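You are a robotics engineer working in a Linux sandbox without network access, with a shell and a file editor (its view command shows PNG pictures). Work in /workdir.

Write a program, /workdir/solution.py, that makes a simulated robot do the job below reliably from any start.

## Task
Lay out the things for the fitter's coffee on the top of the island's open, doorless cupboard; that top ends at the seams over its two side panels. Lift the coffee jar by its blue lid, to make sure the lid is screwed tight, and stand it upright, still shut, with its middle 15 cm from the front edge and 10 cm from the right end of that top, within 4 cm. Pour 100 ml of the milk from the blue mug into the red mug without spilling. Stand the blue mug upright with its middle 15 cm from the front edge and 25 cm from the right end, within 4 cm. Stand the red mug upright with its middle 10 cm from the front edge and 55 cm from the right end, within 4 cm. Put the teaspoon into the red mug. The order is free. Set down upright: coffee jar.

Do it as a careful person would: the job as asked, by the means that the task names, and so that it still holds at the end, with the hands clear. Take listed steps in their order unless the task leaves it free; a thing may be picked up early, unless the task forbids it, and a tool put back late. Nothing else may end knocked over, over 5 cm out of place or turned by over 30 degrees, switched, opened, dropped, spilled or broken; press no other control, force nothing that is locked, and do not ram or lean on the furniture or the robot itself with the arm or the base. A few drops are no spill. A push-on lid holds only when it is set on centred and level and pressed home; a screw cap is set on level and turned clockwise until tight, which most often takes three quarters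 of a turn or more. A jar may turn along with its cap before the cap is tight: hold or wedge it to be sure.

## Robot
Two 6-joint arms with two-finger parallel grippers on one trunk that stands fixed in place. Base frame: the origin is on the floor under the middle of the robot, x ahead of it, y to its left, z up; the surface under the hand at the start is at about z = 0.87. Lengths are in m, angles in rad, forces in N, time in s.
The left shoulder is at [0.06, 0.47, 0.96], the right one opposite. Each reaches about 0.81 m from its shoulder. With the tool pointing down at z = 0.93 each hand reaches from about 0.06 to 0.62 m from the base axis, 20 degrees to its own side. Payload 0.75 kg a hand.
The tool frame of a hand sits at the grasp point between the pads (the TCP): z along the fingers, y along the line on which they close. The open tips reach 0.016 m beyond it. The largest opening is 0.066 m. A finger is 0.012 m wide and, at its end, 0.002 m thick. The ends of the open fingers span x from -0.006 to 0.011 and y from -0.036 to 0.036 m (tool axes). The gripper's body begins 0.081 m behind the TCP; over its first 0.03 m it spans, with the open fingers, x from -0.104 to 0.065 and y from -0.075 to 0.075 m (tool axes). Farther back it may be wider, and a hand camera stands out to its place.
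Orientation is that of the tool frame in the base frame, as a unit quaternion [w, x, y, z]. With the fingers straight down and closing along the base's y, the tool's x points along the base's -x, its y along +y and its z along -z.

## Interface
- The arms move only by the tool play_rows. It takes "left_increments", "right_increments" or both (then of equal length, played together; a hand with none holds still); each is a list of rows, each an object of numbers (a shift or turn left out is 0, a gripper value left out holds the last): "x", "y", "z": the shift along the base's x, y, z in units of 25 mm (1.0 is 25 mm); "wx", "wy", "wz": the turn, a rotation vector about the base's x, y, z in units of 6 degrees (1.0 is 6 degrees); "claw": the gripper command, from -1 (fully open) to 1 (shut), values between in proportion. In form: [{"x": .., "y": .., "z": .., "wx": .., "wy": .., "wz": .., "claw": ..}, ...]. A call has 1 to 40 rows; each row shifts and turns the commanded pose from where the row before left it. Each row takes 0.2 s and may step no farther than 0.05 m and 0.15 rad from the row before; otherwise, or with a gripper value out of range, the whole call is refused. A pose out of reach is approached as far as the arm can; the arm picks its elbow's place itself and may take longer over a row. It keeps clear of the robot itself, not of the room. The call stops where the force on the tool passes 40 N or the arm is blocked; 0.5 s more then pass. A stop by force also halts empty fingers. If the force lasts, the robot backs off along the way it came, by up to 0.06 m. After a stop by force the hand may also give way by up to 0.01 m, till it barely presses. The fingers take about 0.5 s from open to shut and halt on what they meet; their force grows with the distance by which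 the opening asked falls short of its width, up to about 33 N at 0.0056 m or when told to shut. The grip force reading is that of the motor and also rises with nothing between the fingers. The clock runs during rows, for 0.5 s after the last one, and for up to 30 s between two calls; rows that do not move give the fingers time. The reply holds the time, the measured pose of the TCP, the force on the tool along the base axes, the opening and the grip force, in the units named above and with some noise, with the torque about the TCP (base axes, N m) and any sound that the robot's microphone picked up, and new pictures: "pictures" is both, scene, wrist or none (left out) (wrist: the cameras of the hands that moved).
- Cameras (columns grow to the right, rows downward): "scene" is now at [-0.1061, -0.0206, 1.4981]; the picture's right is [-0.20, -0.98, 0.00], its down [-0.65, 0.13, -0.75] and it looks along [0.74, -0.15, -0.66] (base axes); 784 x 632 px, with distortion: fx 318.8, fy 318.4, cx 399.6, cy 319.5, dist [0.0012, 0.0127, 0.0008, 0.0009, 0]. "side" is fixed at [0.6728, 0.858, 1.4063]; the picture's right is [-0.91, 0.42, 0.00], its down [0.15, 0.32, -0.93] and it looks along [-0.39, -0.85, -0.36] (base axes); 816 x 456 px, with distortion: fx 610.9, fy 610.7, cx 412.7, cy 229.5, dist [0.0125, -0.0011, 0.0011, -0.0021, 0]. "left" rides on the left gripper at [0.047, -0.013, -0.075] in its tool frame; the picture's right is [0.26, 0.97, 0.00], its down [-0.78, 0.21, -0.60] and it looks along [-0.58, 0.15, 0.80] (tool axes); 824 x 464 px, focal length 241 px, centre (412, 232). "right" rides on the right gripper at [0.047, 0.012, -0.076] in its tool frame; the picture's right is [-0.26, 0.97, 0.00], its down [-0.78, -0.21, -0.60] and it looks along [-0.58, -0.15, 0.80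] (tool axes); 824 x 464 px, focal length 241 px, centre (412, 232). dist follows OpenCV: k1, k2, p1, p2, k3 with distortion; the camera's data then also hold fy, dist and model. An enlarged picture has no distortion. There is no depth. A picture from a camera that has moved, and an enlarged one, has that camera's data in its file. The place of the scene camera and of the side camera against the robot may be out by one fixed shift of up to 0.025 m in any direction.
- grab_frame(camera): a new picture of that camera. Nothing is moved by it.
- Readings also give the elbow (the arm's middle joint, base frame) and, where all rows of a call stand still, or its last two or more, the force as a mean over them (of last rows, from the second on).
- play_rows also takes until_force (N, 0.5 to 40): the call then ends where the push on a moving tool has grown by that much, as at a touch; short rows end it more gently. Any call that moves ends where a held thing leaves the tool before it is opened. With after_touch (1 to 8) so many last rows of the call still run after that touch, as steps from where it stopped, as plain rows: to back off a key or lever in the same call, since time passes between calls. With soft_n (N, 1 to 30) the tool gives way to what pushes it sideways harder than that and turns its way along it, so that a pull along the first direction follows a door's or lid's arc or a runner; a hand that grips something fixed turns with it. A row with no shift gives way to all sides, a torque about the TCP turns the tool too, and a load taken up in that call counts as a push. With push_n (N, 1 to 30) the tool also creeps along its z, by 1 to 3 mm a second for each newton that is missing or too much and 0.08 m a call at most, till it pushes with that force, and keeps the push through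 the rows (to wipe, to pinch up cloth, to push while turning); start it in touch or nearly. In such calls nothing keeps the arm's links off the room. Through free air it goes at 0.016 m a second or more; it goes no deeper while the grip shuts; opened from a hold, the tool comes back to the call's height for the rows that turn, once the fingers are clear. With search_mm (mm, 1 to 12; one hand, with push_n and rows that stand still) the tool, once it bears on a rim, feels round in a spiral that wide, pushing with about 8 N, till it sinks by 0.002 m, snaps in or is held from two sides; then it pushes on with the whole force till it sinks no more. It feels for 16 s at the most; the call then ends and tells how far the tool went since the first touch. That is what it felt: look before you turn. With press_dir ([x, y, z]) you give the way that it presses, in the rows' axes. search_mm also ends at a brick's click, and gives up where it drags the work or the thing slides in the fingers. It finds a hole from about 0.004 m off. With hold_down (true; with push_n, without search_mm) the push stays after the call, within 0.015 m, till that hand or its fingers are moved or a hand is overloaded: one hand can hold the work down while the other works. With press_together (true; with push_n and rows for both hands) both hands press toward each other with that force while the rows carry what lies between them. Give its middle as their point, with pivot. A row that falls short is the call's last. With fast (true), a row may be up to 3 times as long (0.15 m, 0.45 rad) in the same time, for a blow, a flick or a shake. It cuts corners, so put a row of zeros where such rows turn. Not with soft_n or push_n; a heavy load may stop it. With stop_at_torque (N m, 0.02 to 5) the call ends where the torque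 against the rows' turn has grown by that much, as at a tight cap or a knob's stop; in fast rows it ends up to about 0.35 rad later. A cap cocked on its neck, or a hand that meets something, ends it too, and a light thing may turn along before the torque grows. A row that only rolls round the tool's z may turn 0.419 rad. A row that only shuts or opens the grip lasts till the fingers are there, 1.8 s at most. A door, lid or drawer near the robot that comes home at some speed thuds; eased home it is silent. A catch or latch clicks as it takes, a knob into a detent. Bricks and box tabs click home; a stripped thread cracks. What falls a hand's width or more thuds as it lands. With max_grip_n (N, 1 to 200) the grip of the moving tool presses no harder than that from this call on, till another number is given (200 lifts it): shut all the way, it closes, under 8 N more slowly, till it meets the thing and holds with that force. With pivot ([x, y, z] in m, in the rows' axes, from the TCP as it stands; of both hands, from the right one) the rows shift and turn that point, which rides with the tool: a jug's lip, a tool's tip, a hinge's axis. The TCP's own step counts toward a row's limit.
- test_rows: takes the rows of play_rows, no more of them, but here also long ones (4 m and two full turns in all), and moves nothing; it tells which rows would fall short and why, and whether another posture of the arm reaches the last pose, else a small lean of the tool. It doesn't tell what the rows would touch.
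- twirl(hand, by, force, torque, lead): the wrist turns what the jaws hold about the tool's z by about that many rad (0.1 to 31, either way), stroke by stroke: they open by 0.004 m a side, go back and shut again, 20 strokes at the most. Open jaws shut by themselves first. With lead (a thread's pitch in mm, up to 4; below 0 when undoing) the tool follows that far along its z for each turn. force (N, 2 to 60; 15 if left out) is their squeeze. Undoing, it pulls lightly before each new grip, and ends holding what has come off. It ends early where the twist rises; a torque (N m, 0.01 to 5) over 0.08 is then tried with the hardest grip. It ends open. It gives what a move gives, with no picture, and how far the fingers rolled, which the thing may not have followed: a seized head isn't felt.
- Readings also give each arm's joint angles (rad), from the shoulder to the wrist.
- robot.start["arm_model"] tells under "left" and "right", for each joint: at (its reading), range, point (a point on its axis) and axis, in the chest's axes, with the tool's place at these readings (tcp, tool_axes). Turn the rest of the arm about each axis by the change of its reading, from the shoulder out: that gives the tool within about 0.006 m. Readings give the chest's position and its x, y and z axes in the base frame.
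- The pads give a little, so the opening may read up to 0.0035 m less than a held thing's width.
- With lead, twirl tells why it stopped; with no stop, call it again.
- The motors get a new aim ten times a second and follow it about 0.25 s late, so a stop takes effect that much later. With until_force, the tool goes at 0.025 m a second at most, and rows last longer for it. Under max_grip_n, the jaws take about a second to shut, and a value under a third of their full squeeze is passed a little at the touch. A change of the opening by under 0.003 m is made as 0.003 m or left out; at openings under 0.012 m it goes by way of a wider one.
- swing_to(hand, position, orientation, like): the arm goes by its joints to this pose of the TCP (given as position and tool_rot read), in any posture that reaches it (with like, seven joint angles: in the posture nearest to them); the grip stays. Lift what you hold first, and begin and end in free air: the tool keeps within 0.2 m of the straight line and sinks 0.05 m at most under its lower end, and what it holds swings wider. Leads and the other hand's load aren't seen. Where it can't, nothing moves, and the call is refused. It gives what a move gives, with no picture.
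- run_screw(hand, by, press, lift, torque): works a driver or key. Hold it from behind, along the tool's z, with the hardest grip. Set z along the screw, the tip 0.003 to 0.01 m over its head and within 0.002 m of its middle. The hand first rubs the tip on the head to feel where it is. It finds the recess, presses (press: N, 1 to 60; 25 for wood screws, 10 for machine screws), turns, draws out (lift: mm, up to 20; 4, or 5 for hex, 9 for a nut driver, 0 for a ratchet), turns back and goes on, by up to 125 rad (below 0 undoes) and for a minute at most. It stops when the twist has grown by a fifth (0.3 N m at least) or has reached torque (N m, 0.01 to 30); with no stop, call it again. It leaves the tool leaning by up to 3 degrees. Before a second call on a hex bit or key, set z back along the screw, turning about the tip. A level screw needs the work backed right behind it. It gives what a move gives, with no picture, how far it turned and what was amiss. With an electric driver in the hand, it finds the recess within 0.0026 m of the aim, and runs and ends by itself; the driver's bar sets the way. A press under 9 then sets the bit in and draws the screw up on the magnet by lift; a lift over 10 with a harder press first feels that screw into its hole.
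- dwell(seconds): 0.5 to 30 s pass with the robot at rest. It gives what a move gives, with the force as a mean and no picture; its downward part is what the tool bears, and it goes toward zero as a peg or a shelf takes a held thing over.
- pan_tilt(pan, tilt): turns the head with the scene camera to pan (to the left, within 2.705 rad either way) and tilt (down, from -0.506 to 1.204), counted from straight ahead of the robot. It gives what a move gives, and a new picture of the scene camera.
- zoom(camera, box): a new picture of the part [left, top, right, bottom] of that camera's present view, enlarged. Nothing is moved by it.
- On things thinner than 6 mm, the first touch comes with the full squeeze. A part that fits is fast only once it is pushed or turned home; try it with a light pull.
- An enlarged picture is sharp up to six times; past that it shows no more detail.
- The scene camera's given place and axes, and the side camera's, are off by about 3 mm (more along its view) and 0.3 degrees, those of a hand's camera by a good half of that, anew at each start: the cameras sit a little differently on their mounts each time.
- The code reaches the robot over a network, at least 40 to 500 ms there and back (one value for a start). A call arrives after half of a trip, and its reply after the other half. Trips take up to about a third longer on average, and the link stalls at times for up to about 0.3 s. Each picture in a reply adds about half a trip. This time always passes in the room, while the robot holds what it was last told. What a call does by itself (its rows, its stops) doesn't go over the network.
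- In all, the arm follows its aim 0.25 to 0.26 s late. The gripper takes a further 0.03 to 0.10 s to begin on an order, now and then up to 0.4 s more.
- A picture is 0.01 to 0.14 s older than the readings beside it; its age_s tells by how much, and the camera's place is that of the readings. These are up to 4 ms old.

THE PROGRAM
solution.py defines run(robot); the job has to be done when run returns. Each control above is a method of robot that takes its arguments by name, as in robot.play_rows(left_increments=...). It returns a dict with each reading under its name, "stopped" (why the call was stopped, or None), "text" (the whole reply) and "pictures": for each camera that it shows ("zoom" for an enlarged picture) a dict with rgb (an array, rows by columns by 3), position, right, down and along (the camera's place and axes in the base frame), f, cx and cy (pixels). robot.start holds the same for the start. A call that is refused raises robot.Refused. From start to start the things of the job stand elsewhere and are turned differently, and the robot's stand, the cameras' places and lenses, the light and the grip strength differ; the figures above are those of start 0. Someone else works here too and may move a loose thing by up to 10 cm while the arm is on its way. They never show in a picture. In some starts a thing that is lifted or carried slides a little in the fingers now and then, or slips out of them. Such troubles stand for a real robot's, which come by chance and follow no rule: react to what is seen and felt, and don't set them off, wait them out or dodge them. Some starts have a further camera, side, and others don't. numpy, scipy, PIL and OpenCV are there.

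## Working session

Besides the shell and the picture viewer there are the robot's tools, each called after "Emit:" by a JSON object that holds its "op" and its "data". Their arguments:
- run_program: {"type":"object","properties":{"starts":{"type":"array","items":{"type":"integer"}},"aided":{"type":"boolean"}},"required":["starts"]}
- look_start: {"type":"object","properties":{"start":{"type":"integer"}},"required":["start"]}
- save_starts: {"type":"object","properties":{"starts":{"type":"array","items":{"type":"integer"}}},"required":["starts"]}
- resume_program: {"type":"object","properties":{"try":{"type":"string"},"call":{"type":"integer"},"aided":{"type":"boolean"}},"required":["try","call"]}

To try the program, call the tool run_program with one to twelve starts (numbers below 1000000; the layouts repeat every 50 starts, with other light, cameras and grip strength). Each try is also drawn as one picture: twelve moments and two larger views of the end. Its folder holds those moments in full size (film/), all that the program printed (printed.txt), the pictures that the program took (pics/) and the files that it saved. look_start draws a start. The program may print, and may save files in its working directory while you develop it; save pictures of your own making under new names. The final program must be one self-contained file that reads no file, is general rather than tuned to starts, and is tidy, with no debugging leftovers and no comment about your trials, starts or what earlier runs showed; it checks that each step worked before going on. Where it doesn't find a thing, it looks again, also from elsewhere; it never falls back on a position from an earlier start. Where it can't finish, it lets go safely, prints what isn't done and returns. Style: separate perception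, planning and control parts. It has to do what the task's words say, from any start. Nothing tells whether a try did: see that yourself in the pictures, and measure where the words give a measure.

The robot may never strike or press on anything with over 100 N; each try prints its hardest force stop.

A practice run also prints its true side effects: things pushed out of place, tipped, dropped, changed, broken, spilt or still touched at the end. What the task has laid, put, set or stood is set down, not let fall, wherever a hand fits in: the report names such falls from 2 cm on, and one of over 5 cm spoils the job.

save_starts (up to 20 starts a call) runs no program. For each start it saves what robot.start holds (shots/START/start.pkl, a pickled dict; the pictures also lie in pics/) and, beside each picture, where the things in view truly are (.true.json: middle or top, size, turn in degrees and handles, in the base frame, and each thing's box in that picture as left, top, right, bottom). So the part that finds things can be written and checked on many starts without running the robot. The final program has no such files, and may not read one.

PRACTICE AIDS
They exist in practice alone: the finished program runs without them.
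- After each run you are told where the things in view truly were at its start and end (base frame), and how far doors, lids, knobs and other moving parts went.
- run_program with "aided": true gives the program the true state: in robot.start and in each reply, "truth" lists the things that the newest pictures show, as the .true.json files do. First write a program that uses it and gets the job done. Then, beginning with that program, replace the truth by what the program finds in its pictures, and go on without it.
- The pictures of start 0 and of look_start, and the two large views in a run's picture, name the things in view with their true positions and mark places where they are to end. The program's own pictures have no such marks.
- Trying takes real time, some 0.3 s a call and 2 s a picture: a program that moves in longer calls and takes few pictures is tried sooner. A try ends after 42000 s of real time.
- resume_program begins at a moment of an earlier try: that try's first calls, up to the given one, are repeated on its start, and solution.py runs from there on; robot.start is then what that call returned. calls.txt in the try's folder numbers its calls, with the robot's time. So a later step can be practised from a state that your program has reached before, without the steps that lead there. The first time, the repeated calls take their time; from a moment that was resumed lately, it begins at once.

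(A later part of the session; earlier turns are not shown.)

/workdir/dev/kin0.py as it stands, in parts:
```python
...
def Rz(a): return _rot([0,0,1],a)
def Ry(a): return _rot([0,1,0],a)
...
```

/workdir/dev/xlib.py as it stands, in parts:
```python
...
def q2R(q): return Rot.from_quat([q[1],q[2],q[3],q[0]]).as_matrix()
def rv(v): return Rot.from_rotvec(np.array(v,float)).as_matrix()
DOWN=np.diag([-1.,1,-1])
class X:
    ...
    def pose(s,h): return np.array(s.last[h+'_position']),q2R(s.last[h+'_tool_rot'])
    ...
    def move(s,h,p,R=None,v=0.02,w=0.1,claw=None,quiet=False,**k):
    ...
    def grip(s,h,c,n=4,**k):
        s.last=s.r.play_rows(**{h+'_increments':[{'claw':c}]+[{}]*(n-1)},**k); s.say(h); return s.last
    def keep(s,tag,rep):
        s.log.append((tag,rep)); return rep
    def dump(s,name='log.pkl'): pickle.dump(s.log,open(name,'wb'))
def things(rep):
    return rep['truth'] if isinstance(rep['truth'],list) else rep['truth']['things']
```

```bash
cd /workdir; cat > dev/vz.py <<'E'
import cv2, numpy as np, json, pickle
def load(path):
    c=json.load(open(path+'.json')); c={k:(np.array(v) if isinstance(v,list) else v) for k,v in c.items()}
    c['rgb']=cv2.imread(path+'.png')[:,:,::-1].copy(); return c
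def proj(c,P):
    d=np.atleast_2d(P)-c['position']; z=d@c['along']; x=d@c['right']/z; y=d@c['down']/z
    if 'dist' in c:
        k1,k2,p1,p2,k3=c['dist']; r=x*x+y*y; g=1+k1*r+k2*r*r+k3*r**3
        x,y=x*g+2*p1*x*y+p2*(r+2*x*x),y*g+p1*(r+2*y*y)+2*p2*x*y
    return np.c_[c['f']*x+c['cx'],c.get('fy',c['f'])*y+c['cy']]
def circ(c,r,z,n=90):
    a=np.linspace(0,2*np.pi,n); return np.c_[c[0]+r*np.cos(a),c[1]+r*np.sin(a),np.full(n,z)]
def draw(im,uv,col=(0,255,0),s=1):
    cv2.polylines(im,[np.round(((uv+0.5)*s-0.5)*16).astype(np.int32)],False,col,1,cv2.LINE_AA,4)
def axis(t):
    y=np.radians(t['yaw']); return np.array(t['centre'][:2])-0.019*np.array([np.cos(y),np.sin(y)])
def grid(ims,n,path,h=None):
    if h: ims=[cv2.resize(i,None,fx=h/i.shape[0],fy=h/i.shape[0],interpolation=cv2.INTER_AREA) for i in ims]
    H=max(i.shape[0] for i in ims); W=max(i.shape[1] for i in ims)
    ims=[cv2.copyMakeBorder(i,0,H-i.shape[0],0,W-i.shape[1],0) for i in ims]
    while len(ims)%n: ims.append(ims[0]*0)
    cv2.imwrite(path,np.vstack([np.hstack(ims[i:i+n]) for i in range(0,len(ims),n)])[:,:,::-1])
E
cat > dev/t.py <<'E'
exec(open('dev/vz.py').read())
T=json.load(open('shots/0/pics/000_scene.true.json'))['things']
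ims=[]
for n in ['002_start0/pics/001_zoom','002_start0/pics/002_zoom','002_start0/pics/003_zoom','002_start0/pics/013_left']:
    c=load('runs/'+n); im=c['rgb'].copy()
    for t in T:
        if t['name']=='mug':
            for z in(0.87,0.965): draw(im,proj(c,circ(axis(t),0.039,z)))
        if t['name']=='lid':
            for z in(1.01,1.036): draw(im,proj(c,circ(t['centre'],0.0325,z)))
            draw(im,proj(c,circ(t['centre'],0.04,0.87)))
    ims.append(im)
grid(ims,2,'v.png')
E
python3 dev/t.py
```

```text
(no output)
```

View /workdir/v.png

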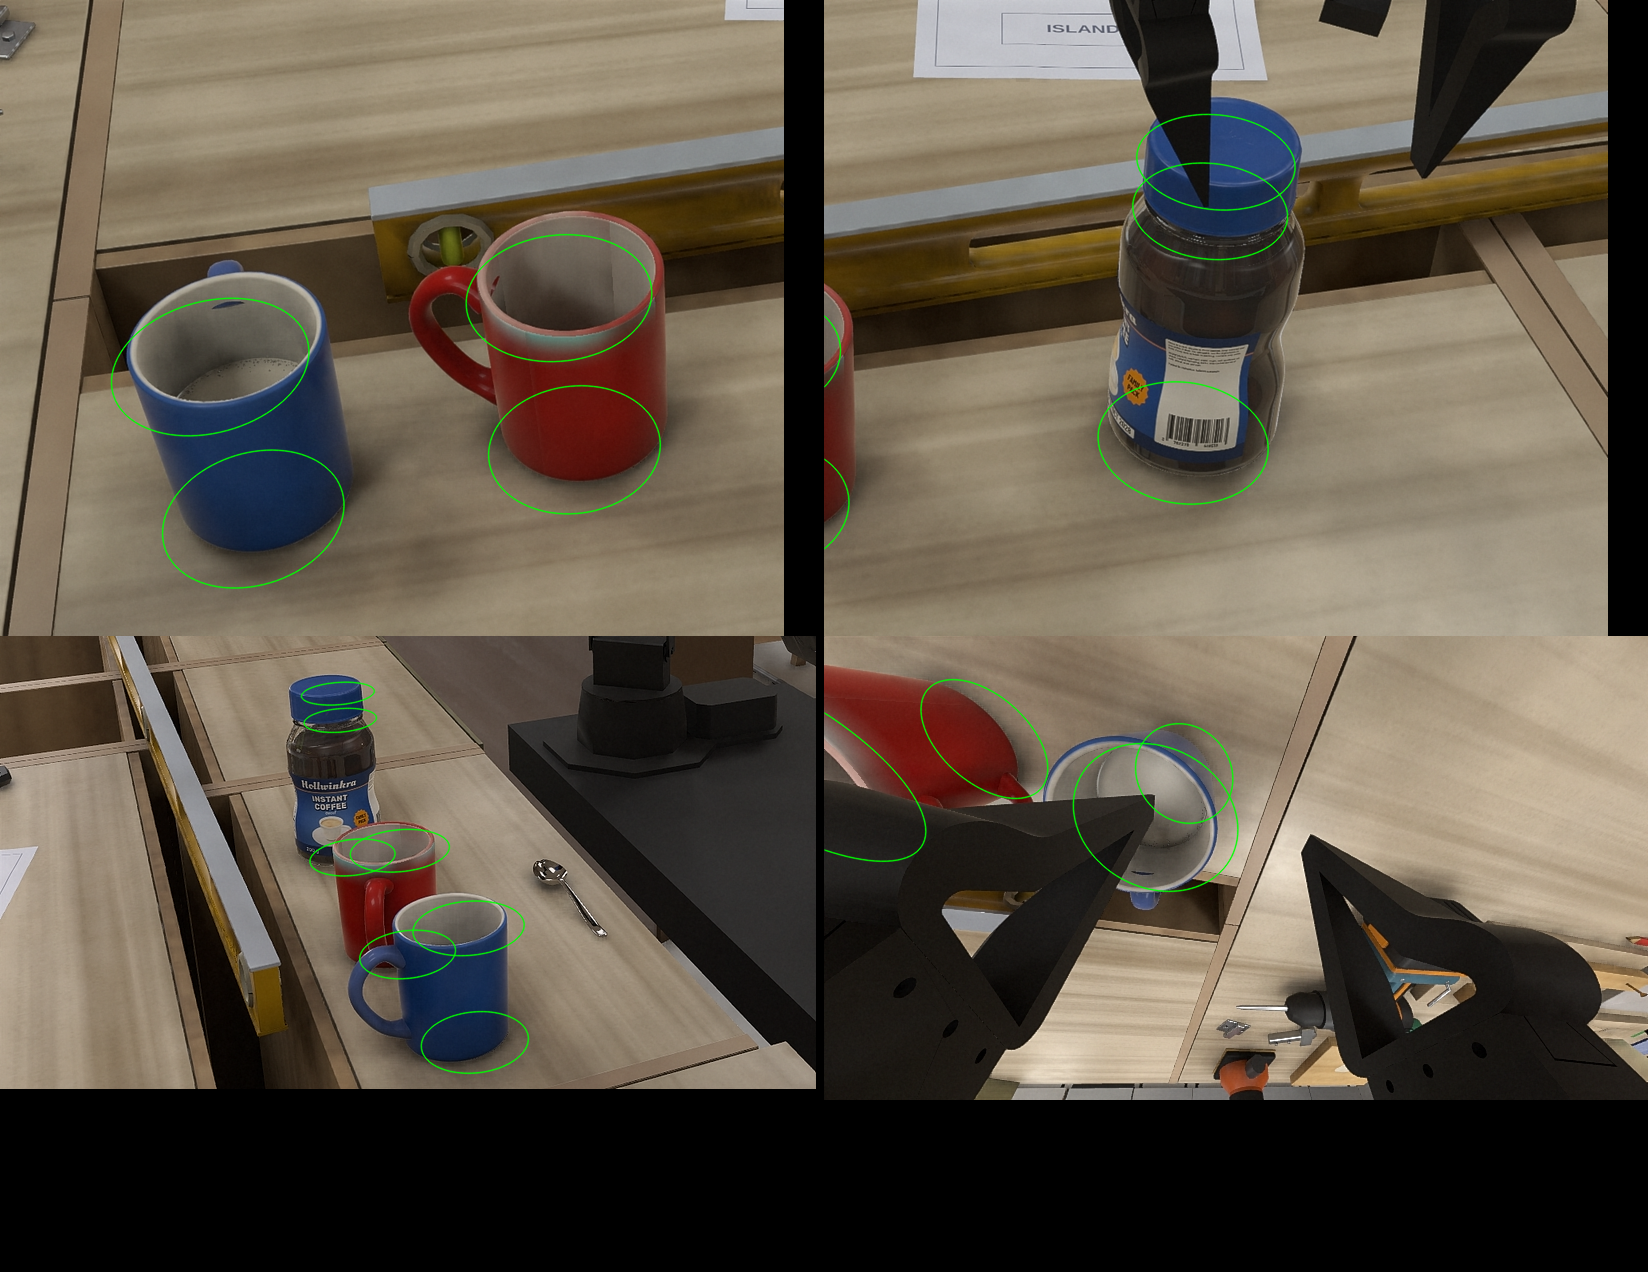

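```bash
cd /workdir; cat >> dev/xlib.py <<'E'
def _proj(c,P):
    d=np.atleast_2d(P)-c['position']; z=d@c['along']
    return np.c_[c['f']*(d@c['right'])/z+c['cx'],c['f']*(d@c['down'])/z+c['cy']]
def zoom_at(robot,cam,pic,P,rad):
    u=_proj(pic,P)[0]; r=pic['f']*rad/((np.array(P)-pic['position'])@pic['along']); H,W=pic['rgb'].shape[:2]
    return robot.zoom(camera=cam,box=[int(max(0,u[0]-r)),int(max(0,u[1]-r)),int(min(W,u[0]+r)),int(min(H,u[1]+r))])
def maxis(t):
    y=np.radians(t['yaw']); return np.array(t['centre'])-0.019*np.array([np.cos(y),np.sin(y),0])
E
cat > dev/e3.py <<'E'
def run(robot):
    x=X(robot); T=things(robot.start); P=robot.start['pictures']
    mugs=sorted([maxis(t) for t in T if t['name']=='mug'],key=lambda p:-p[1]); lid=np.array([t['centre'] for t in T if t['name']=='lid'][0]); sp=np.array([t['centre'] for t in T if t['name']=='teaspoon'][0])
    x.move('right',[0.25,-0.45,1.15],DOWN,v=0.04); x.move('left',[0.25,0.45,1.15],DOWN,v=0.04)
    for cam in('scene','side'):
        for p in mugs+[lid-[0,0,0.06],sp]: x.keep(cam,zoom_at(robot,cam,P[cam],p,0.09))
    def look(h,p,R,tgt,rad):
        x.move(h,p,R,v=0.04); r=x.keep(h,robot.grab_frame(camera=h)); x.keep('z',zoom_at(robot,h,r['pictures'][h],tgt,rad)); x.keep('pose',x.last)
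    R=Rz(-0.8)@Ry(-0.3)@DOWN
    look('left',mugs[0]+[0.0,0,0.10],R,mugs[0]+[0,0,0.04],0.06)
    look('left',mugs[1]+[0.0,0,0.10],R,mugs[1]+[0,0,0.04],0.06)
    x.move('left',[0.25,0.45,1.15],DOWN,v=0.04)
    R=Rz(0.6)@Ry(-0.3)@DOWN
    look('right',lid+[0.0,0,0.055],R,lid,0.06)
    look('right',sp+[0,0,0.2],Rz(0.9)@DOWN,sp,0.09)
    look('right',sp+[0,0,0.06],Rz(0.9)@DOWN,sp,0.09)
    x.move('right',[0.3,-0.2,1.1],Rz(0.)@DOWN)
    for c in(-1,0,1):
        x.grip('right',c); x.keep('g',zoom_at(robot,'scene',P['scene'],[0.3,-0.2,1.14],0.1)); x.keep('g',robot.grab_frame(camera='right'))
    x.move('right',[0.3,-0.1,1.1],Rz(1.57)@DOWN)
    x.keep('g',zoom_at(robot,'scene',P['scene'],[0.3,-0.1,1.2],0.16));x.keep('g',zoom_at(robot,'side',P['side'],[0.3,-0.1,1.2],0.16))
    x.dump()
E
cat dev/xlib.py dev/kin0.py dev/e3.py > solution.py
```

```text
(no output)
```

Emit:
{"op": "run_program", "data": {"starts": [2], "aided": true}}

```text
start 2: the program ran to its end; ended at 31 s after 39 calls; force stops 0; side effects: none; picture: runs/004_start2/film.png
truly, at the start (base frame, m): coffee jar middle [0.484, -0.261, 0.951], turned -163.0 degrees; island open cupboard top top [0.4, -0.075, 0.87], turned -90.0 degrees; mug middle [0.402, 0.14, 0.917], turned 180.0 degrees; mug middle [0.392, -0.024, 0.917], turned -84.0 degrees; teaspoon middle [0.339, -0.12, 0.877], turned 175.0 degrees; lid middle [0.484, -0.261, 1.023], turned -163.0 degrees
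truly, at the end (base frame, m): coffee jar middle [0.484, -0.261, 0.951], turned -163.0 degrees; island open cupboard top top [0.4, -0.075, 0.87], turned -90.0 degrees; mug middle [0.402, 0.14, 0.917], turned 180.0 degrees; mug middle [0.392, -0.024, 0.917], turned -84.0 degrees; teaspoon middle [0.339, -0.12, 0.877], turned 175.0 degrees; lid middle [0.484, -0.261, 1.023], turned -163.0 degrees; tool battery middle [0.536, 0.448, 0.908], turned -86.0 degrees; battery two release catch middle [0.542, 0.391, 0.908], turned to -0.0 degrees (shut 0.0, open 12.0); last cleat screw middle [0.57, 0.64, 0.926], slid to 0.0 (shut 0.0, open 0.018)
truly, parts that move: battery two release catch turns from 0 (shut) to 12 (open) degrees: -0 at the start, -0 to -0 on the way, -0 at the end; cordless drill chuck turns from 0 (shut) to 360 (open) degrees: -0 at the start, -0 to -0 on the way, -0 at the end; cordless drill trigger slides from 0 (shut) to 9 (open) mm: -0 at the start, -0 to -0 on the way, -0 at the end; last cleat screw slides from 0 (shut) to 18 (open) mm: 0 at the start, 0 to 0 on the way, 0 at the end
t=2.0 right cmd [ 0.25 -0.45  1.15] err mm [3.9 0.8 4.7] deg [ 0.5 -0.2  0. ] F [9.6, 0.9, 8.3] M [-0.04, -0.42, -0.05] w 0.066 0.2 stop None
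t=4.6 left cmd [0.25 0.45 1.15] err mm [2.5 1.4 6.4] deg [-0.9  0.1  0. ] F [8.9, -1.3, 9.7] M [0.05, -0.31, 0.07] w 0.066 0.1 stop None
t=8.1 left cmd [0.421 0.14  1.017] err mm [-4.8  8.   0.6] deg [-0.3  1.3  0.1] F [-11.6, 11.6, -5.9] M [0.3, 0.19, -0.02] w 0.066 0.1 stop None
t=9.7 left cmd [ 0.39   -0.0051  1.017 ] err mm [-1.6  6.7 -1.1] deg [-0.4  1.1 -0.4] F [-13.5, 20.6, -9.5] M [-0.22, -0.06, -0.05] w 0.066 0.0 stop None
t=13.2 left cmd [0.25 0.45 1.15] err mm [0.6 1.1 2.1] deg [-1.   0.8 -0.5] F [-0.5, -0.2, -10.1] M [-0.02, -0.28, 0.06] w 0.066 0.0 stop None
t=15.3 right cmd [ 0.484 -0.261  1.078] err mm [-4.3 -6.4 -1.1] deg [ 0.3  1.1 -0.4] F [-14.6, -7.8, -7.4] M [-0.27, 0.36, -0.02] w 0.066 0.1 stop None
t=17.6 right cmd [ 0.339 -0.12   1.077] err mm [-1.9 -3.8 -0.8] deg [ 0.3  0.5 -0.2] F [-11.5, -15.6, -11.6] M [0.34, -0.27, -0.02] w 0.066 0.0 stop None
t=19.1 right cmd [ 0.339 -0.12   0.937] err mm [-2.5 -1.7  6.5] deg [ 0.5  0.2 -0.1] F [2.3, 3.4, 5.7] M [-0.23, 0.26, -0.08] w 0.066 0.2 stop None
t=22.0 right cmd [ 0.3 -0.2  1.1] err mm [ -0.9   1.5 -10.1] deg [-1.   0.9  0.6] F [-1.8, -0.4, -9.0] M [0.4, -0.23, 0.03] w 0.066 0.0 stop None
t=23.4 right cmd [ 0.3 -0.2  1.1] err mm [-1.2  1.3 -9. ] deg [-0.9  0.9  0.5] F [-0.4, 1.3, -8.1] M [0.37, -0.17, 0.03] w 0.066 0.1 stop None
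t=25.1 right cmd [ 0.3 -0.2  1.1] err mm [-0.9  0.7 -7.5] deg [-0.9  0.8  0.3] F [-2.5, -1.6, -9.0] M [0.41, -0.23, 0.02] w 0.033 0.1 stop None
t=27.0 right cmd [ 0.3 -0.2  1.1] err mm [-0.9  0.6 -6.8] deg [-0.9  0.7  0.1] F [-1.9, -2.0, -8.4] M [0.38, -0.15, 0.03] w 0.0 20.2 stop None
t=31.0 right cmd [ 0.3 -0.1  1.1] err mm [-1.1 -4.3  0.6] deg [-0.2  1.1 -0.6] F [-11.0, -16.7, -13.2] M [0.16, -0.19, -0.06] w 0.0 20.6 stop None
```

```bash
cd /workdir; cat > dev/t.py <<'E'
exec(open('dev/vz.py').read())
L=pickle.load(open('runs/004_start2/log.pkl','rb'))
ims=[(t,list(r['pictures'].values())[0]['rgb']) for t,r in L if r['pictures']]
print([(i,t,m.shape) for i,(t,m) in enumerate(ims)])
def mid(m,w=480):
    c=m.shape[1]//2; m=m[:,max(0,c-m.shape[0]*6//10):c+m.shape[0]*6//10]; return m
grid([mid(ims[i][1]) for i in (0,1,2,3,4,5,6,7,9,11,13,17)],4,'v.png',h=400)
grid([mid(ims[i][1]) for i in (18,20,22,24,25)]+[ims[23][1][:,130:690]],3,'v2.png',h=450)
E
python3 dev/t.py
```

```text
[(0, 'scene', (636, 784, 3)), (1, 'scene', (636, 784, 3)), (2, 'scene', (636, 784, 3)), (3, 'scene', (636, 784, 3)), (4, 'side', (453, 816, 3)), (5, 'side', (453, 816, 3)), (6, 'side', (453, 816, 3)), (7, 'side', (453, 816, 3)), (8, 'left', (464, 824, 3)), (9, 'z', (464, 824, 3)), (10, 'left', (464, 824, 3)), (11, 'z', (464, 824, 3)), (12, 'right', (464, 824, 3)), (13, 'z', (464, 824, 3)), (14, 'right', (464, 824, 3)), (15, 'z', (464, 824, 3)), (16, 'right', (464, 824, 3)), (17, 'z', (464, 824, 3)), (18, 'g', (636, 784, 3)), (19, 'g', (464, 824, 3)), (20, 'g', (636, 784, 3)), (21, 'g', (464, 824, 3)), (22, 'g', (636, 784, 3)), (23, 'g', (464, 824, 3)), (24, 'g', (636, 784, 3)), (25, 'g', (453, 816, 3))]
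```

View /workdir/v.png

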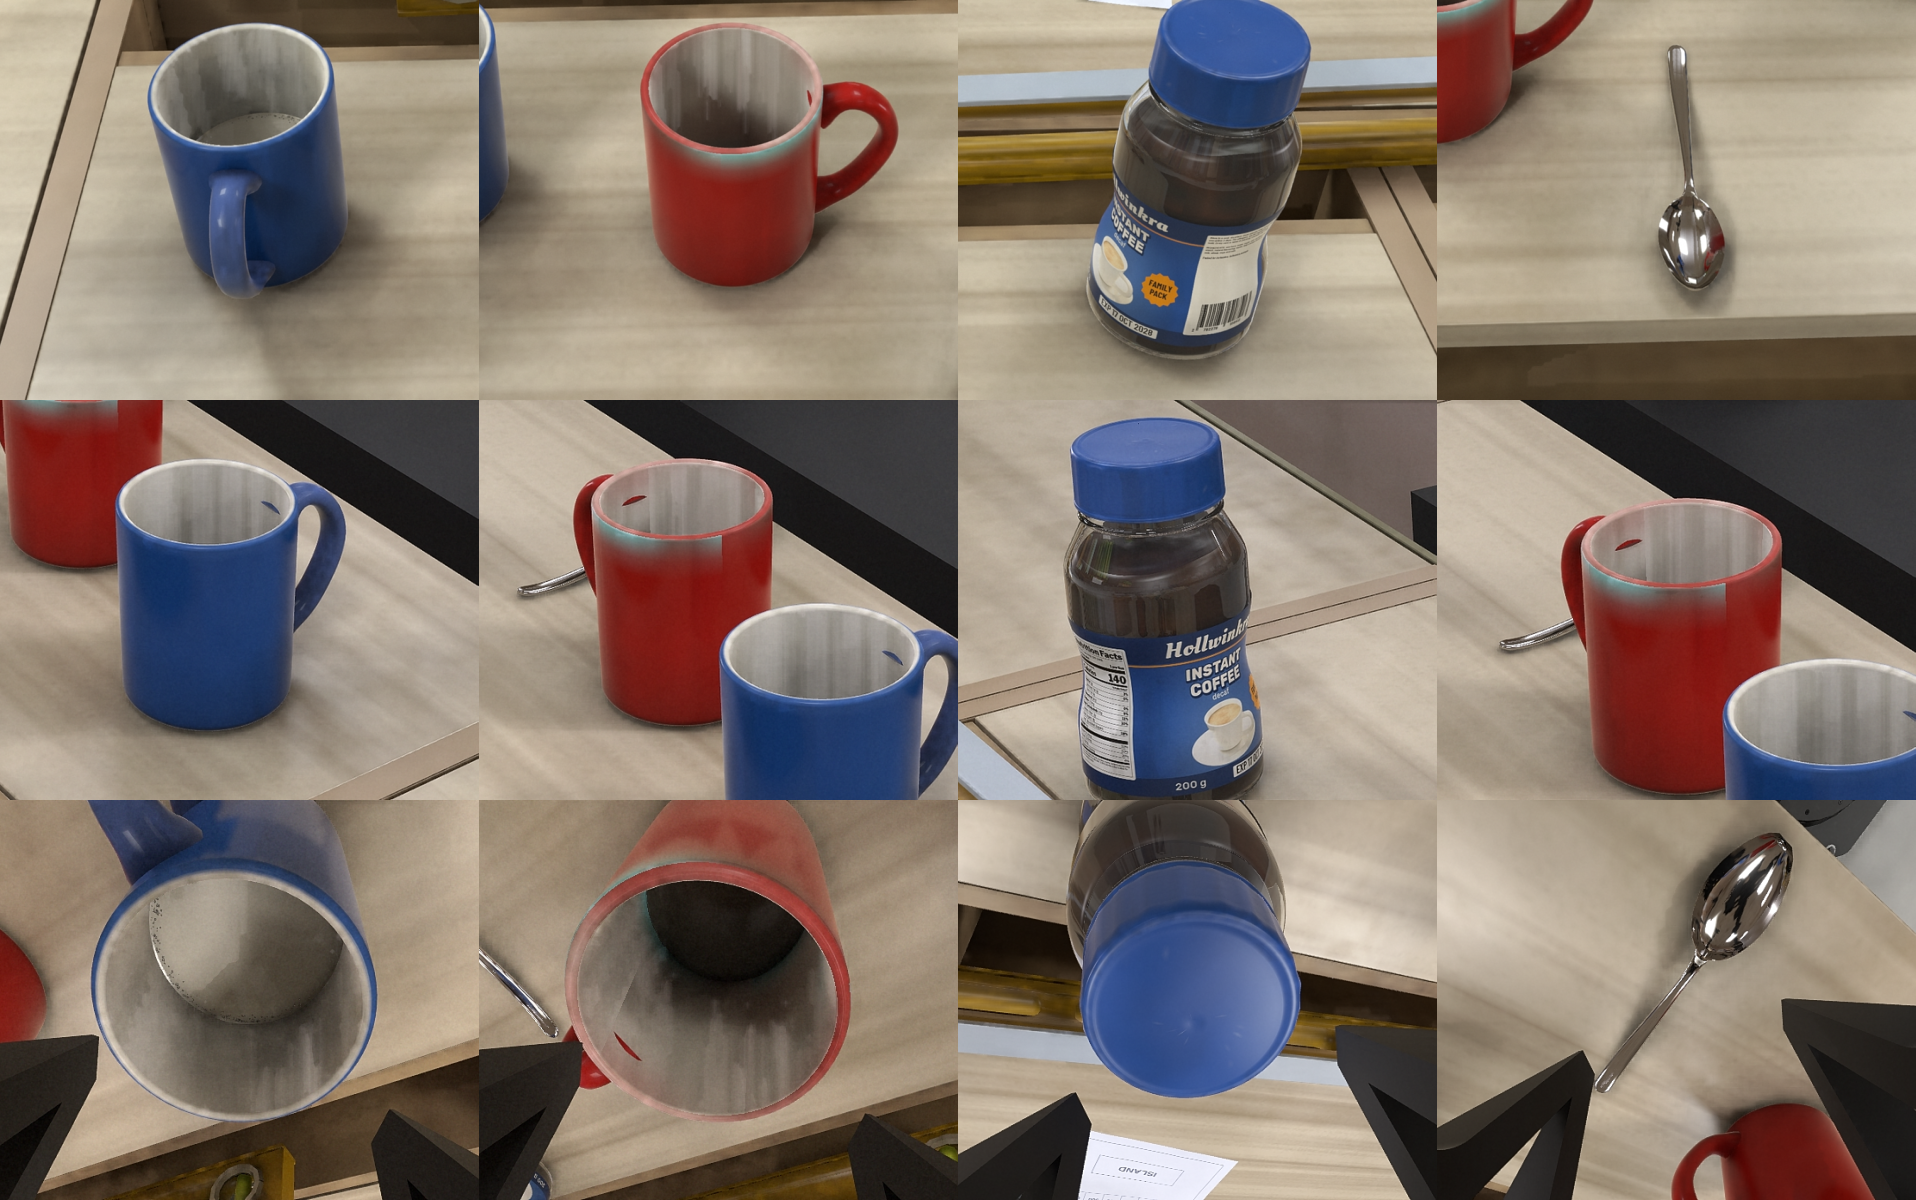

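View /workdir/v2.png

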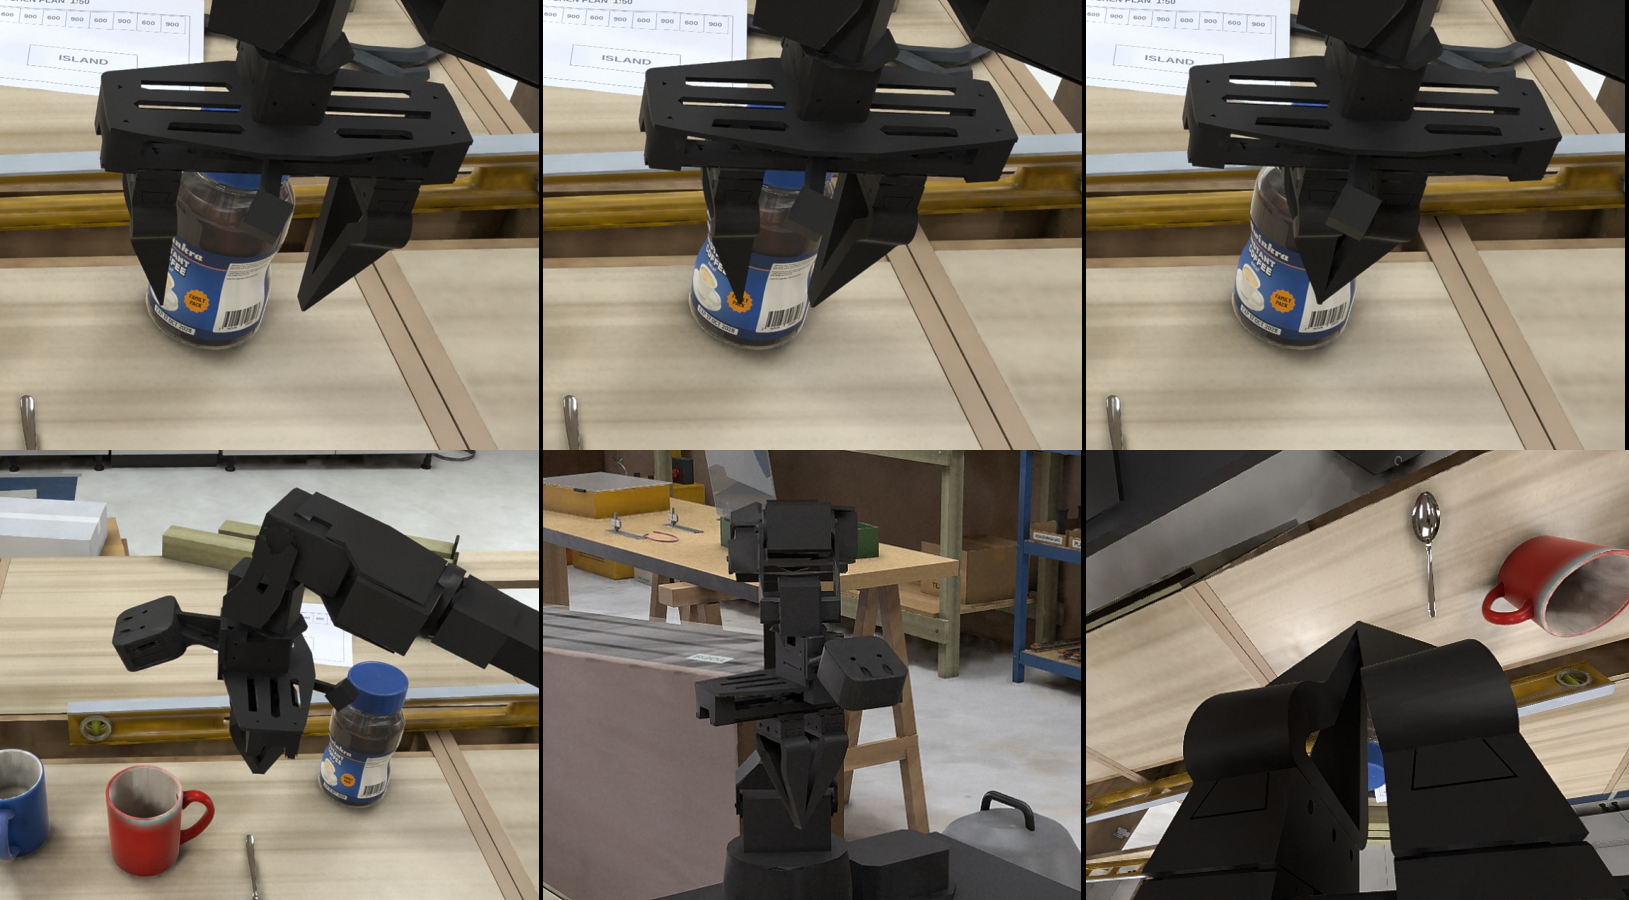

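```bash
cd /workdir; cat > dev/fit0.py <<'E'
import cv2
from scipy import ndimage
def unit(v):
    v=np.asarray(v,float); return v/np.linalg.norm(v,axis=-1,keepdims=True)
def frame_of(axis):
    z=unit(axis); x=unit(np.cross([0,1,0],z) if abs(z[1])<0.9 else np.cross(z,[0,0,1])); return np.c_[x,np.cross(z,x),z]
class View:
    def __init__(s,pic):
        s.rgb=np.asarray(pic['rgb'],np.float32); s.h,s.w=s.rgb.shape[:2]
        s.position=np.array(pic['position'],float)
        u,_,vt=np.linalg.svd(np.c_[pic['right'],pic['down'],pic['along']]); s.axes=u@vt
        s.focal=np.array([pic['f'],pic.get('fy',pic['f'])]); s.centre=np.array([pic['cx'],pic['cy']])-0.5
        s.dist=np.array(pic['dist'],float) if 'dist' in pic else None
    def project(s,P):
        d=(np.atleast_2d(P)-s.position)@s.axes; xy=d[:,:2]/np.maximum(d[:,2:],1e-3)
        if s.dist is not None:
            k1,k2,p1,p2,k3=s.dist; x,y=xy.T; r=x*x+y*y; g=1+k1*r+k2*r*r+k3*r**3
            xy=np.c_[x*g+2*p1*x*y+p2*(r+2*x*x),y*g+p1*(r+2*y*y)+2*p2*x*y]
        return xy*s.focal+s.centre
    def scale(s,P): return s.focal[0]/max(0.02,(np.asarray(P)-s.position)@s.axes[:,2])
    def sample(s,img,uv):
        return cv2.remap(img,uv[...,0].astype(np.float32),uv[...,1].astype(np.float32),cv2.INTER_LINEAR,borderMode=cv2.BORDER_REPLICATE)
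    def tint(s,colour):
        r,g,b=np.moveaxis(cv2.GaussianBlur(s.rgb,(0,0),0.8),2,0); t=r+g+b+40
        return (b-r)/t if colour=='blue' else (r-2*g+b*0.6)/t
def fillet(r,z,rho,a0,a1,n=4): return [(r+rho*np.cos(a),z+rho*np.sin(a)) for a in np.radians(np.linspace(a0,a1,n))]
ANG=np.linspace(0,2*np.pi,96,endpoint=False)
def ring(r,z): return np.c_[r*np.cos(ANG),r*np.sin(ANG),np.full(len(ANG),z)]
def resample(view,P,n):
    uv=view.project(P); P=np.vstack([P,P[:1]]); uv=np.vstack([uv,uv[:1]]); seg=np.diff(uv,axis=0); ln=np.linalg.norm(seg,axis=1)+1e-9; c=np.r_[0,np.cumsum(ln)]
    t=(np.arange(n)+.5)/n*c[-1]; i=np.clip(np.searchsorted(c,t)-1,0,len(ln)-1); f=((t-c[i])/ln[i])[:,None]
    N=np.c_[seg[i,1],-seg[i,0]]/ln[i,None]; Q=P[i]*(1-f)+P[i+1]*f
    if np.sum(N*(view.project(Q)-uv.mean(0)))<0: N=-N
    return Q,N
def contours(view,shape,p,axis):
    F=frame_of(axis); P=np.vstack([ring(*a) for a in shape['profile']])@F.T+p
    hull=cv2.convexHull(view.project(P).astype(np.float32),returnPoints=False)[:,0]
    Q,N=resample(view,P[hull],160); kind=np.zeros(len(Q),int)
    if 'lip' in shape and (view.position-p)@axis>shape['lip'][1]+0.01:
        Q2,N2=resample(view,ring(*shape['lip'])@F.T+p,80); Q=np.vstack([Q,Q2]); N=np.vstack([N,-N2]); kind=np.r_[kind,np.ones(80,int)]
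    return Q,N,kind
def edges(view,tint,Q,N,reach):
    uv=view.project(Q); t=np.arange(-reach-2,reach+2.1,0.5); S=uv[:,None]+t[None,:,None]*N[:,None]
    T=np.array([-N[:,1],N[:,0]]).T[:,None]
    prof=sum(view.sample(tint,S+k*T) for k in(-1.5,0,1.5))/3
    col=sum(view.sample(view.rgb,S+k*T) for k in(-1.5,0,1.5))/3
    g=-ndimage.gaussian_filter1d(prof,2,axis=1,order=1)*2
    w=np.exp(-0.5*(t/(reach*0.8))**2); w[abs(t)>reach]=0
    i=np.argmax(g*w,axis=1); k=np.arange(len(Q)); st=g[k,i]
    m=np.linalg.norm(ndimage.gaussian_filter1d(col,1.5,axis=1,order=1),axis=2)*(abs(t[None]-t[i][:,None])<=1.6)
    m=np.maximum(m-0.5*m.max(1,keepdims=True),0); off=(m*t).sum(1)/(m.sum(1)+1e-9)
    ok=(st>0.008)&(uv[:,0]>3)&(uv[:,1]>3)&(uv[:,0]<view.w-4)&(uv[:,1]<view.h-4)
    return off,ok*np.clip(st/0.025,0,1)
def fit(view,shape,p,axis,tilt_sd=0.1,reach=(0.012,0.008,0.005,0.003,0.002,0.0012,0.0012),mask=None):
    p=np.array(p,float); axis=unit(axis); a0=axis.copy(); p0=p.copy(); tint=view.tint(shape['colour']); zc=shape['mid']
    for rr in reach:
        Q,N,kind=contours(view,shape,p,axis); c=p+zc*axis; sc=view.scale(c)
        off,w=edges(view,tint,Q,N,max(2.5,rr*sc)); F=frame_of(axis); uv=view.project(Q)
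        if mask is not None: w=w*(view.sample(mask,uv[None])[0]<0.5)
        dirs=[np.broadcast_to(e,Q.shape) for e in np.eye(3)]+[np.cross(F[:,k],Q-c) for k in(0,1)]
        J=np.stack([((view.project(Q+1e-5*d)-uv)*N).sum(1)/1e-5 for d in dirs],1)/sc; r=off/sc
        lean=np.cross(a0,axis)@F[:,:2]; prior=np.array([0.03]*3+[tilt_sd]*2)**-2.; x0=-np.r_[p-p0,lean]
        x=np.zeros(5); sig=max(rr*0.2,0.0002)
        for k in range(8):
            e=r-J@x; s_=sig*(1+3*0.5**k); W=w/(1+(e/s_)**2)**2/(4*sig)**2
            x=np.linalg.solve(J.T@(W[:,None]*J)+np.diag(prior),J.T@(W*r)+prior*x0)
        axis=rv(F[:,:2]@x[3:])@axis; p=c+x[:3]-zc*axis
    e=r-J@x
    return dict(p=p,axis=axis,Q=Q,N=N,off=off,w=w,e=e,kind=kind,good=float(np.mean((abs(e)<0.0006)&(w>0.2))))
def mug_shape(colour,R=0.039,lip=None,fb=0.005,ft=0.002):
    return dict(colour=colour,mid=0.05,profile=fillet(R-fb,fb,fb,-90,0)+fillet(R-ft,0.095-ft,ft,0,90),lip=lip or ((0.037,0.095) if colour=='blue' else (0.035,0.094)))
def lid_shape(R=0.0322): return dict(colour='blue',mid=0.015,profile=[(R,0.0)]+fillet(R-0.002,0.024,0.002,0,90))
E
cat > dev/t.py <<'E'
exec(open('dev/xlib.py').read());exec(open('dev/vz.py').read());exec(open('dev/fit0.py').read())
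L=[list(r['pictures'].values())[0] for t,r in pickle.load(open('runs/004_start2/log.pkl','rb')) if r['pictures']]
T=json.load(open('shots/2/pics/000_scene.true.json'))['things']
mugs=sorted([maxis(t)-[0,0,0.047] for t in T if t['name']=='mug'],key=lambda p:-p[1]); lid=np.array([t['centre'] for t in T if t['name']=='lid'][0])-[0,0,0.013]
ims=[]
def show(v,f):
    im=v.rgb.astype(np.uint8).copy(); uv=v.project(f['Q'])
    for a,n,o,w,e in zip(uv,f['N'],f['off'],f['w'],f['e']):
        cv2.circle(im,tuple(np.round(a).astype(int)),0,(255,255,0),-1)
        if w>0.2: cv2.line(im,tuple(np.round(a).astype(int)),tuple(np.round(a+n*o*8).astype(int)),(0,255,0))
    c=uv.mean(0).astype(int); return im[max(0,c[1]-230):c[1]+230,max(0,c[0]-230):c[0]+230]
for i,shp,p in [(0,mug_shape('blue'),mugs[0]),(4,mug_shape('blue'),mugs[0]),(9,mug_shape('blue'),mugs[0]),(1,mug_shape('red'),mugs[1]),(5,mug_shape('red'),mugs[1]),(11,mug_shape('red'),mugs[1]),(2,lid_shape(),lid),(6,lid_shape(),lid),(13,lid_shape(),lid)]:
    v=View(L[i]); f=fit(v,shp,p,[0,0,1],tilt_sd=0.001,reach=(0.025,0.02,0.012,0.008,0.004)); f=fit(v,shp,f['p'],[0,0,1])
    print(i,(f['p']-p)*1e3,np.degrees(f['axis'][:2]),f['good']); ims.append(show(v,f))
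grid(ims,3,'v.png')
E
python3 dev/t.py
```

```text
0 [17.8574 -4.3571 11.1303] [-1.5045 -0.4858] 0.6875
4 [13.4649 -4.8403  7.019 ] [ 1.3769 -0.0867] 0.5958333333333333
9 [ 0.7504 -4.2211  6.4853] [-1.5309  2.1872] 0.8166666666666667
1 [18.8286 -5.914  11.049 ] [-1.2959  0.7248] 0.775
5 [15.6305 -5.6225  7.6821] [0.4689 0.9108] 0.6708333333333333
11 [ 1.3259 -5.4921  6.7139] [-1.8928  1.9935] 0.6041666666666666
2 [20.1586 -5.3871  6.7711] [-0.4141 -0.4504] 0.75625
6 [17.3047 -3.366   6.8319] [-0.3072 -0.3663] 0.99375
13 [ 2.7049 -1.8247 -5.3555] [0.6894 1.323 ] 0.96875
```

View /workdir/v.png

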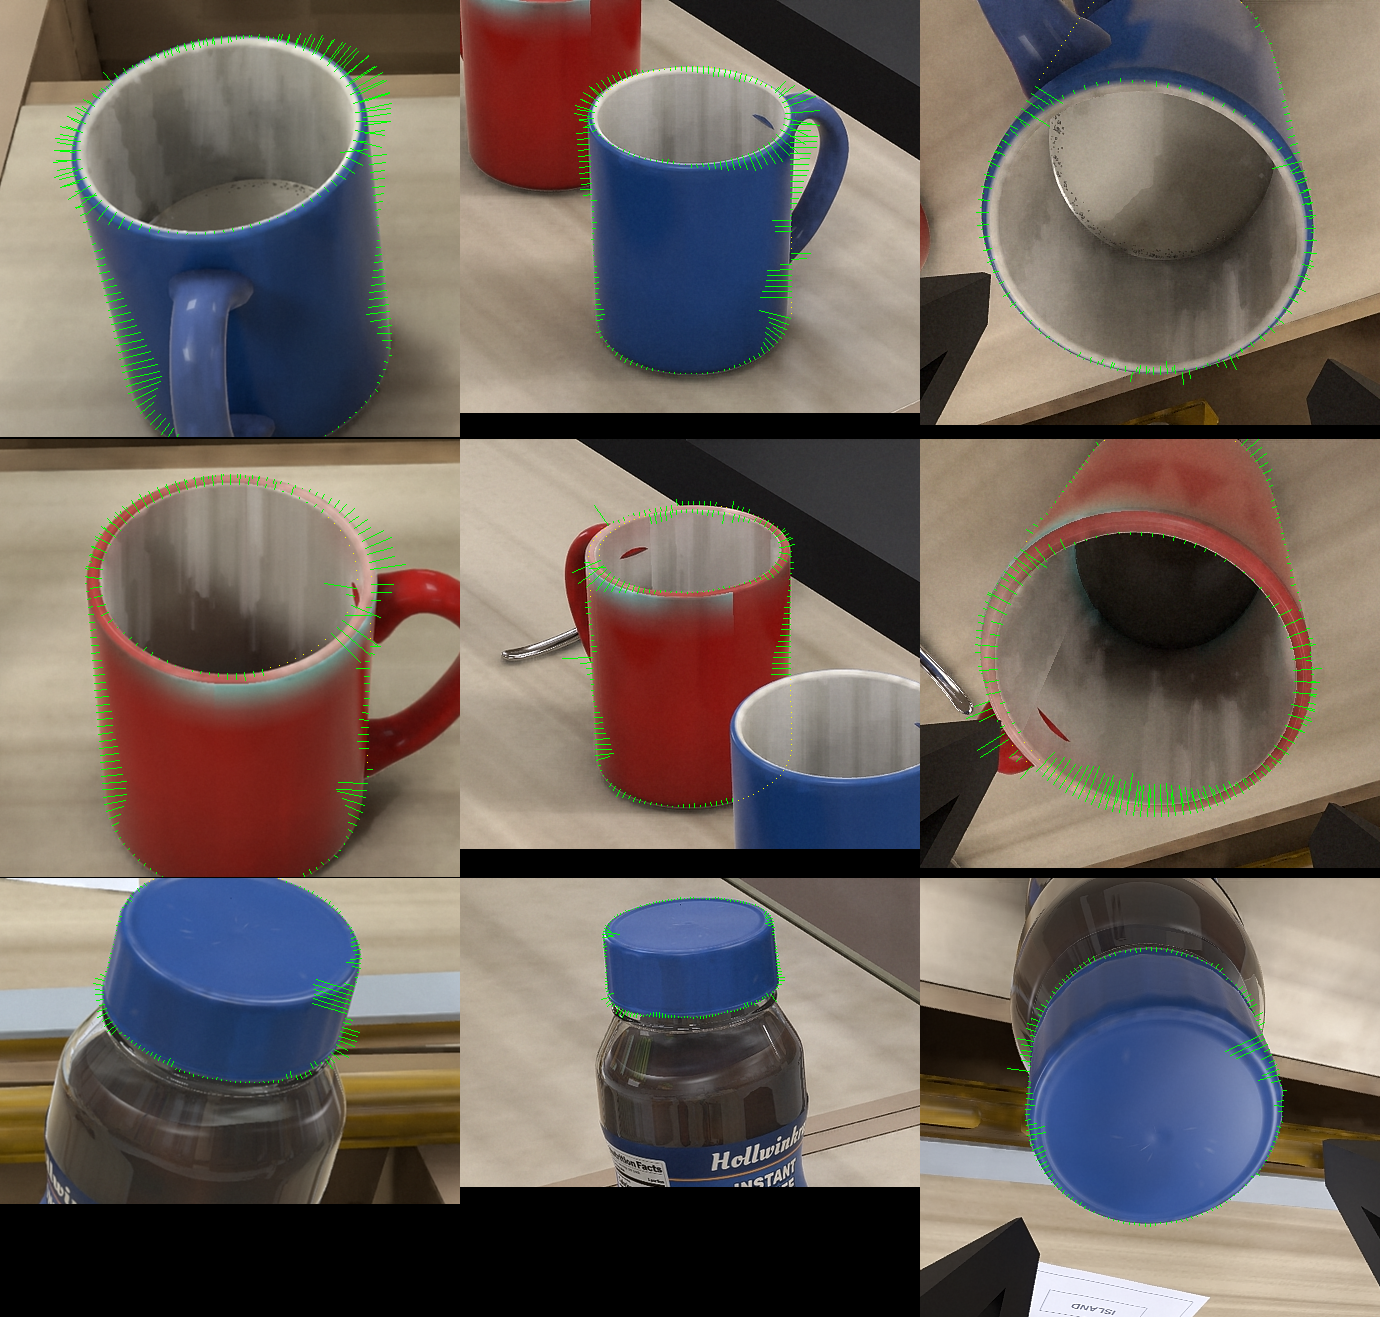

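```bash
cd /workdir; cat > dev/t.py <<'E'
exec(open('dev/xlib.py').read());exec(open('dev/vz.py').read());exec(open('dev/fit0.py').read())
LL=pickle.load(open('runs/004_start2/log.pkl','rb'))
ims=[]
for i,(t,r) in enumerate(LL):
    if t=='z' and i in(9,21):
        h=LL[i-1][0]; pose=LL[i+1][1]; p=np.array(pose[h+'_position']); R=q2R(pose[h+'_tool_rot'])
        v=View(r['pictures']['zoom']); print(h,(v.position-p)@R,'\n',R.T@v.axes, v.focal)
        im=v.rgb.astype(np.uint8).copy()
        im=(255*(im/255.)**0.5).astype(np.uint8)
        for y in(-0.033,0.033,-0.036,0.036):
            P=np.array([[-0.006,y,0.0],[-0.006,y,0.016],[0.006,y,0.016],[0.006,y,0]])@R.T+p
            draw(im,v.project(P),(0,255,0) if abs(y)<0.034 else (255,0,0))
        ims.append(im)
for s in (2,):
  st=pickle.load(open(f'shots/{s}/start.pkl','rb'))
  for h in('left','right'):
    v=View(st['pictures'][h]); p=np.array(st[h+'_position']); R=q2R(st[h+'_tool_rot'])
    im=(255*(v.rgb/255.)**0.5).astype(np.uint8); im=cv2.resize(im,None,fx=3,fy=3,interpolation=cv2.INTER_CUBIC)
    for y in(-0.033,0.033,-0.036,0.036):
        P=np.array([[-0.006,y,0.0],[-0.006,y,0.016],[0.006,y,0.016],[0.006,y,0]])@R.T+p
        draw(im,v.project(P),(0,255,0) if abs(y)<0.034 else (255,0,0),3)
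    ims.append(im[400:864,824:1648])
grid(ims,2,'v.png')
E
python3 dev/t.py
```

```text
left [ 0.046  -0.0118 -0.0754] 
 [[ 0.2551 -0.7753 -0.5778]
 [ 0.9669  0.205   0.1518]
 [ 0.0008 -0.5974  0.8019]] [514.6 514.6]
right [ 0.0456  0.0113 -0.074 ] 
 [[-0.2538 -0.7751 -0.5786]
 [ 0.9673 -0.2034 -0.1518]
 [-0.0001 -0.5982  0.8014]] [368.6 368.6]
```

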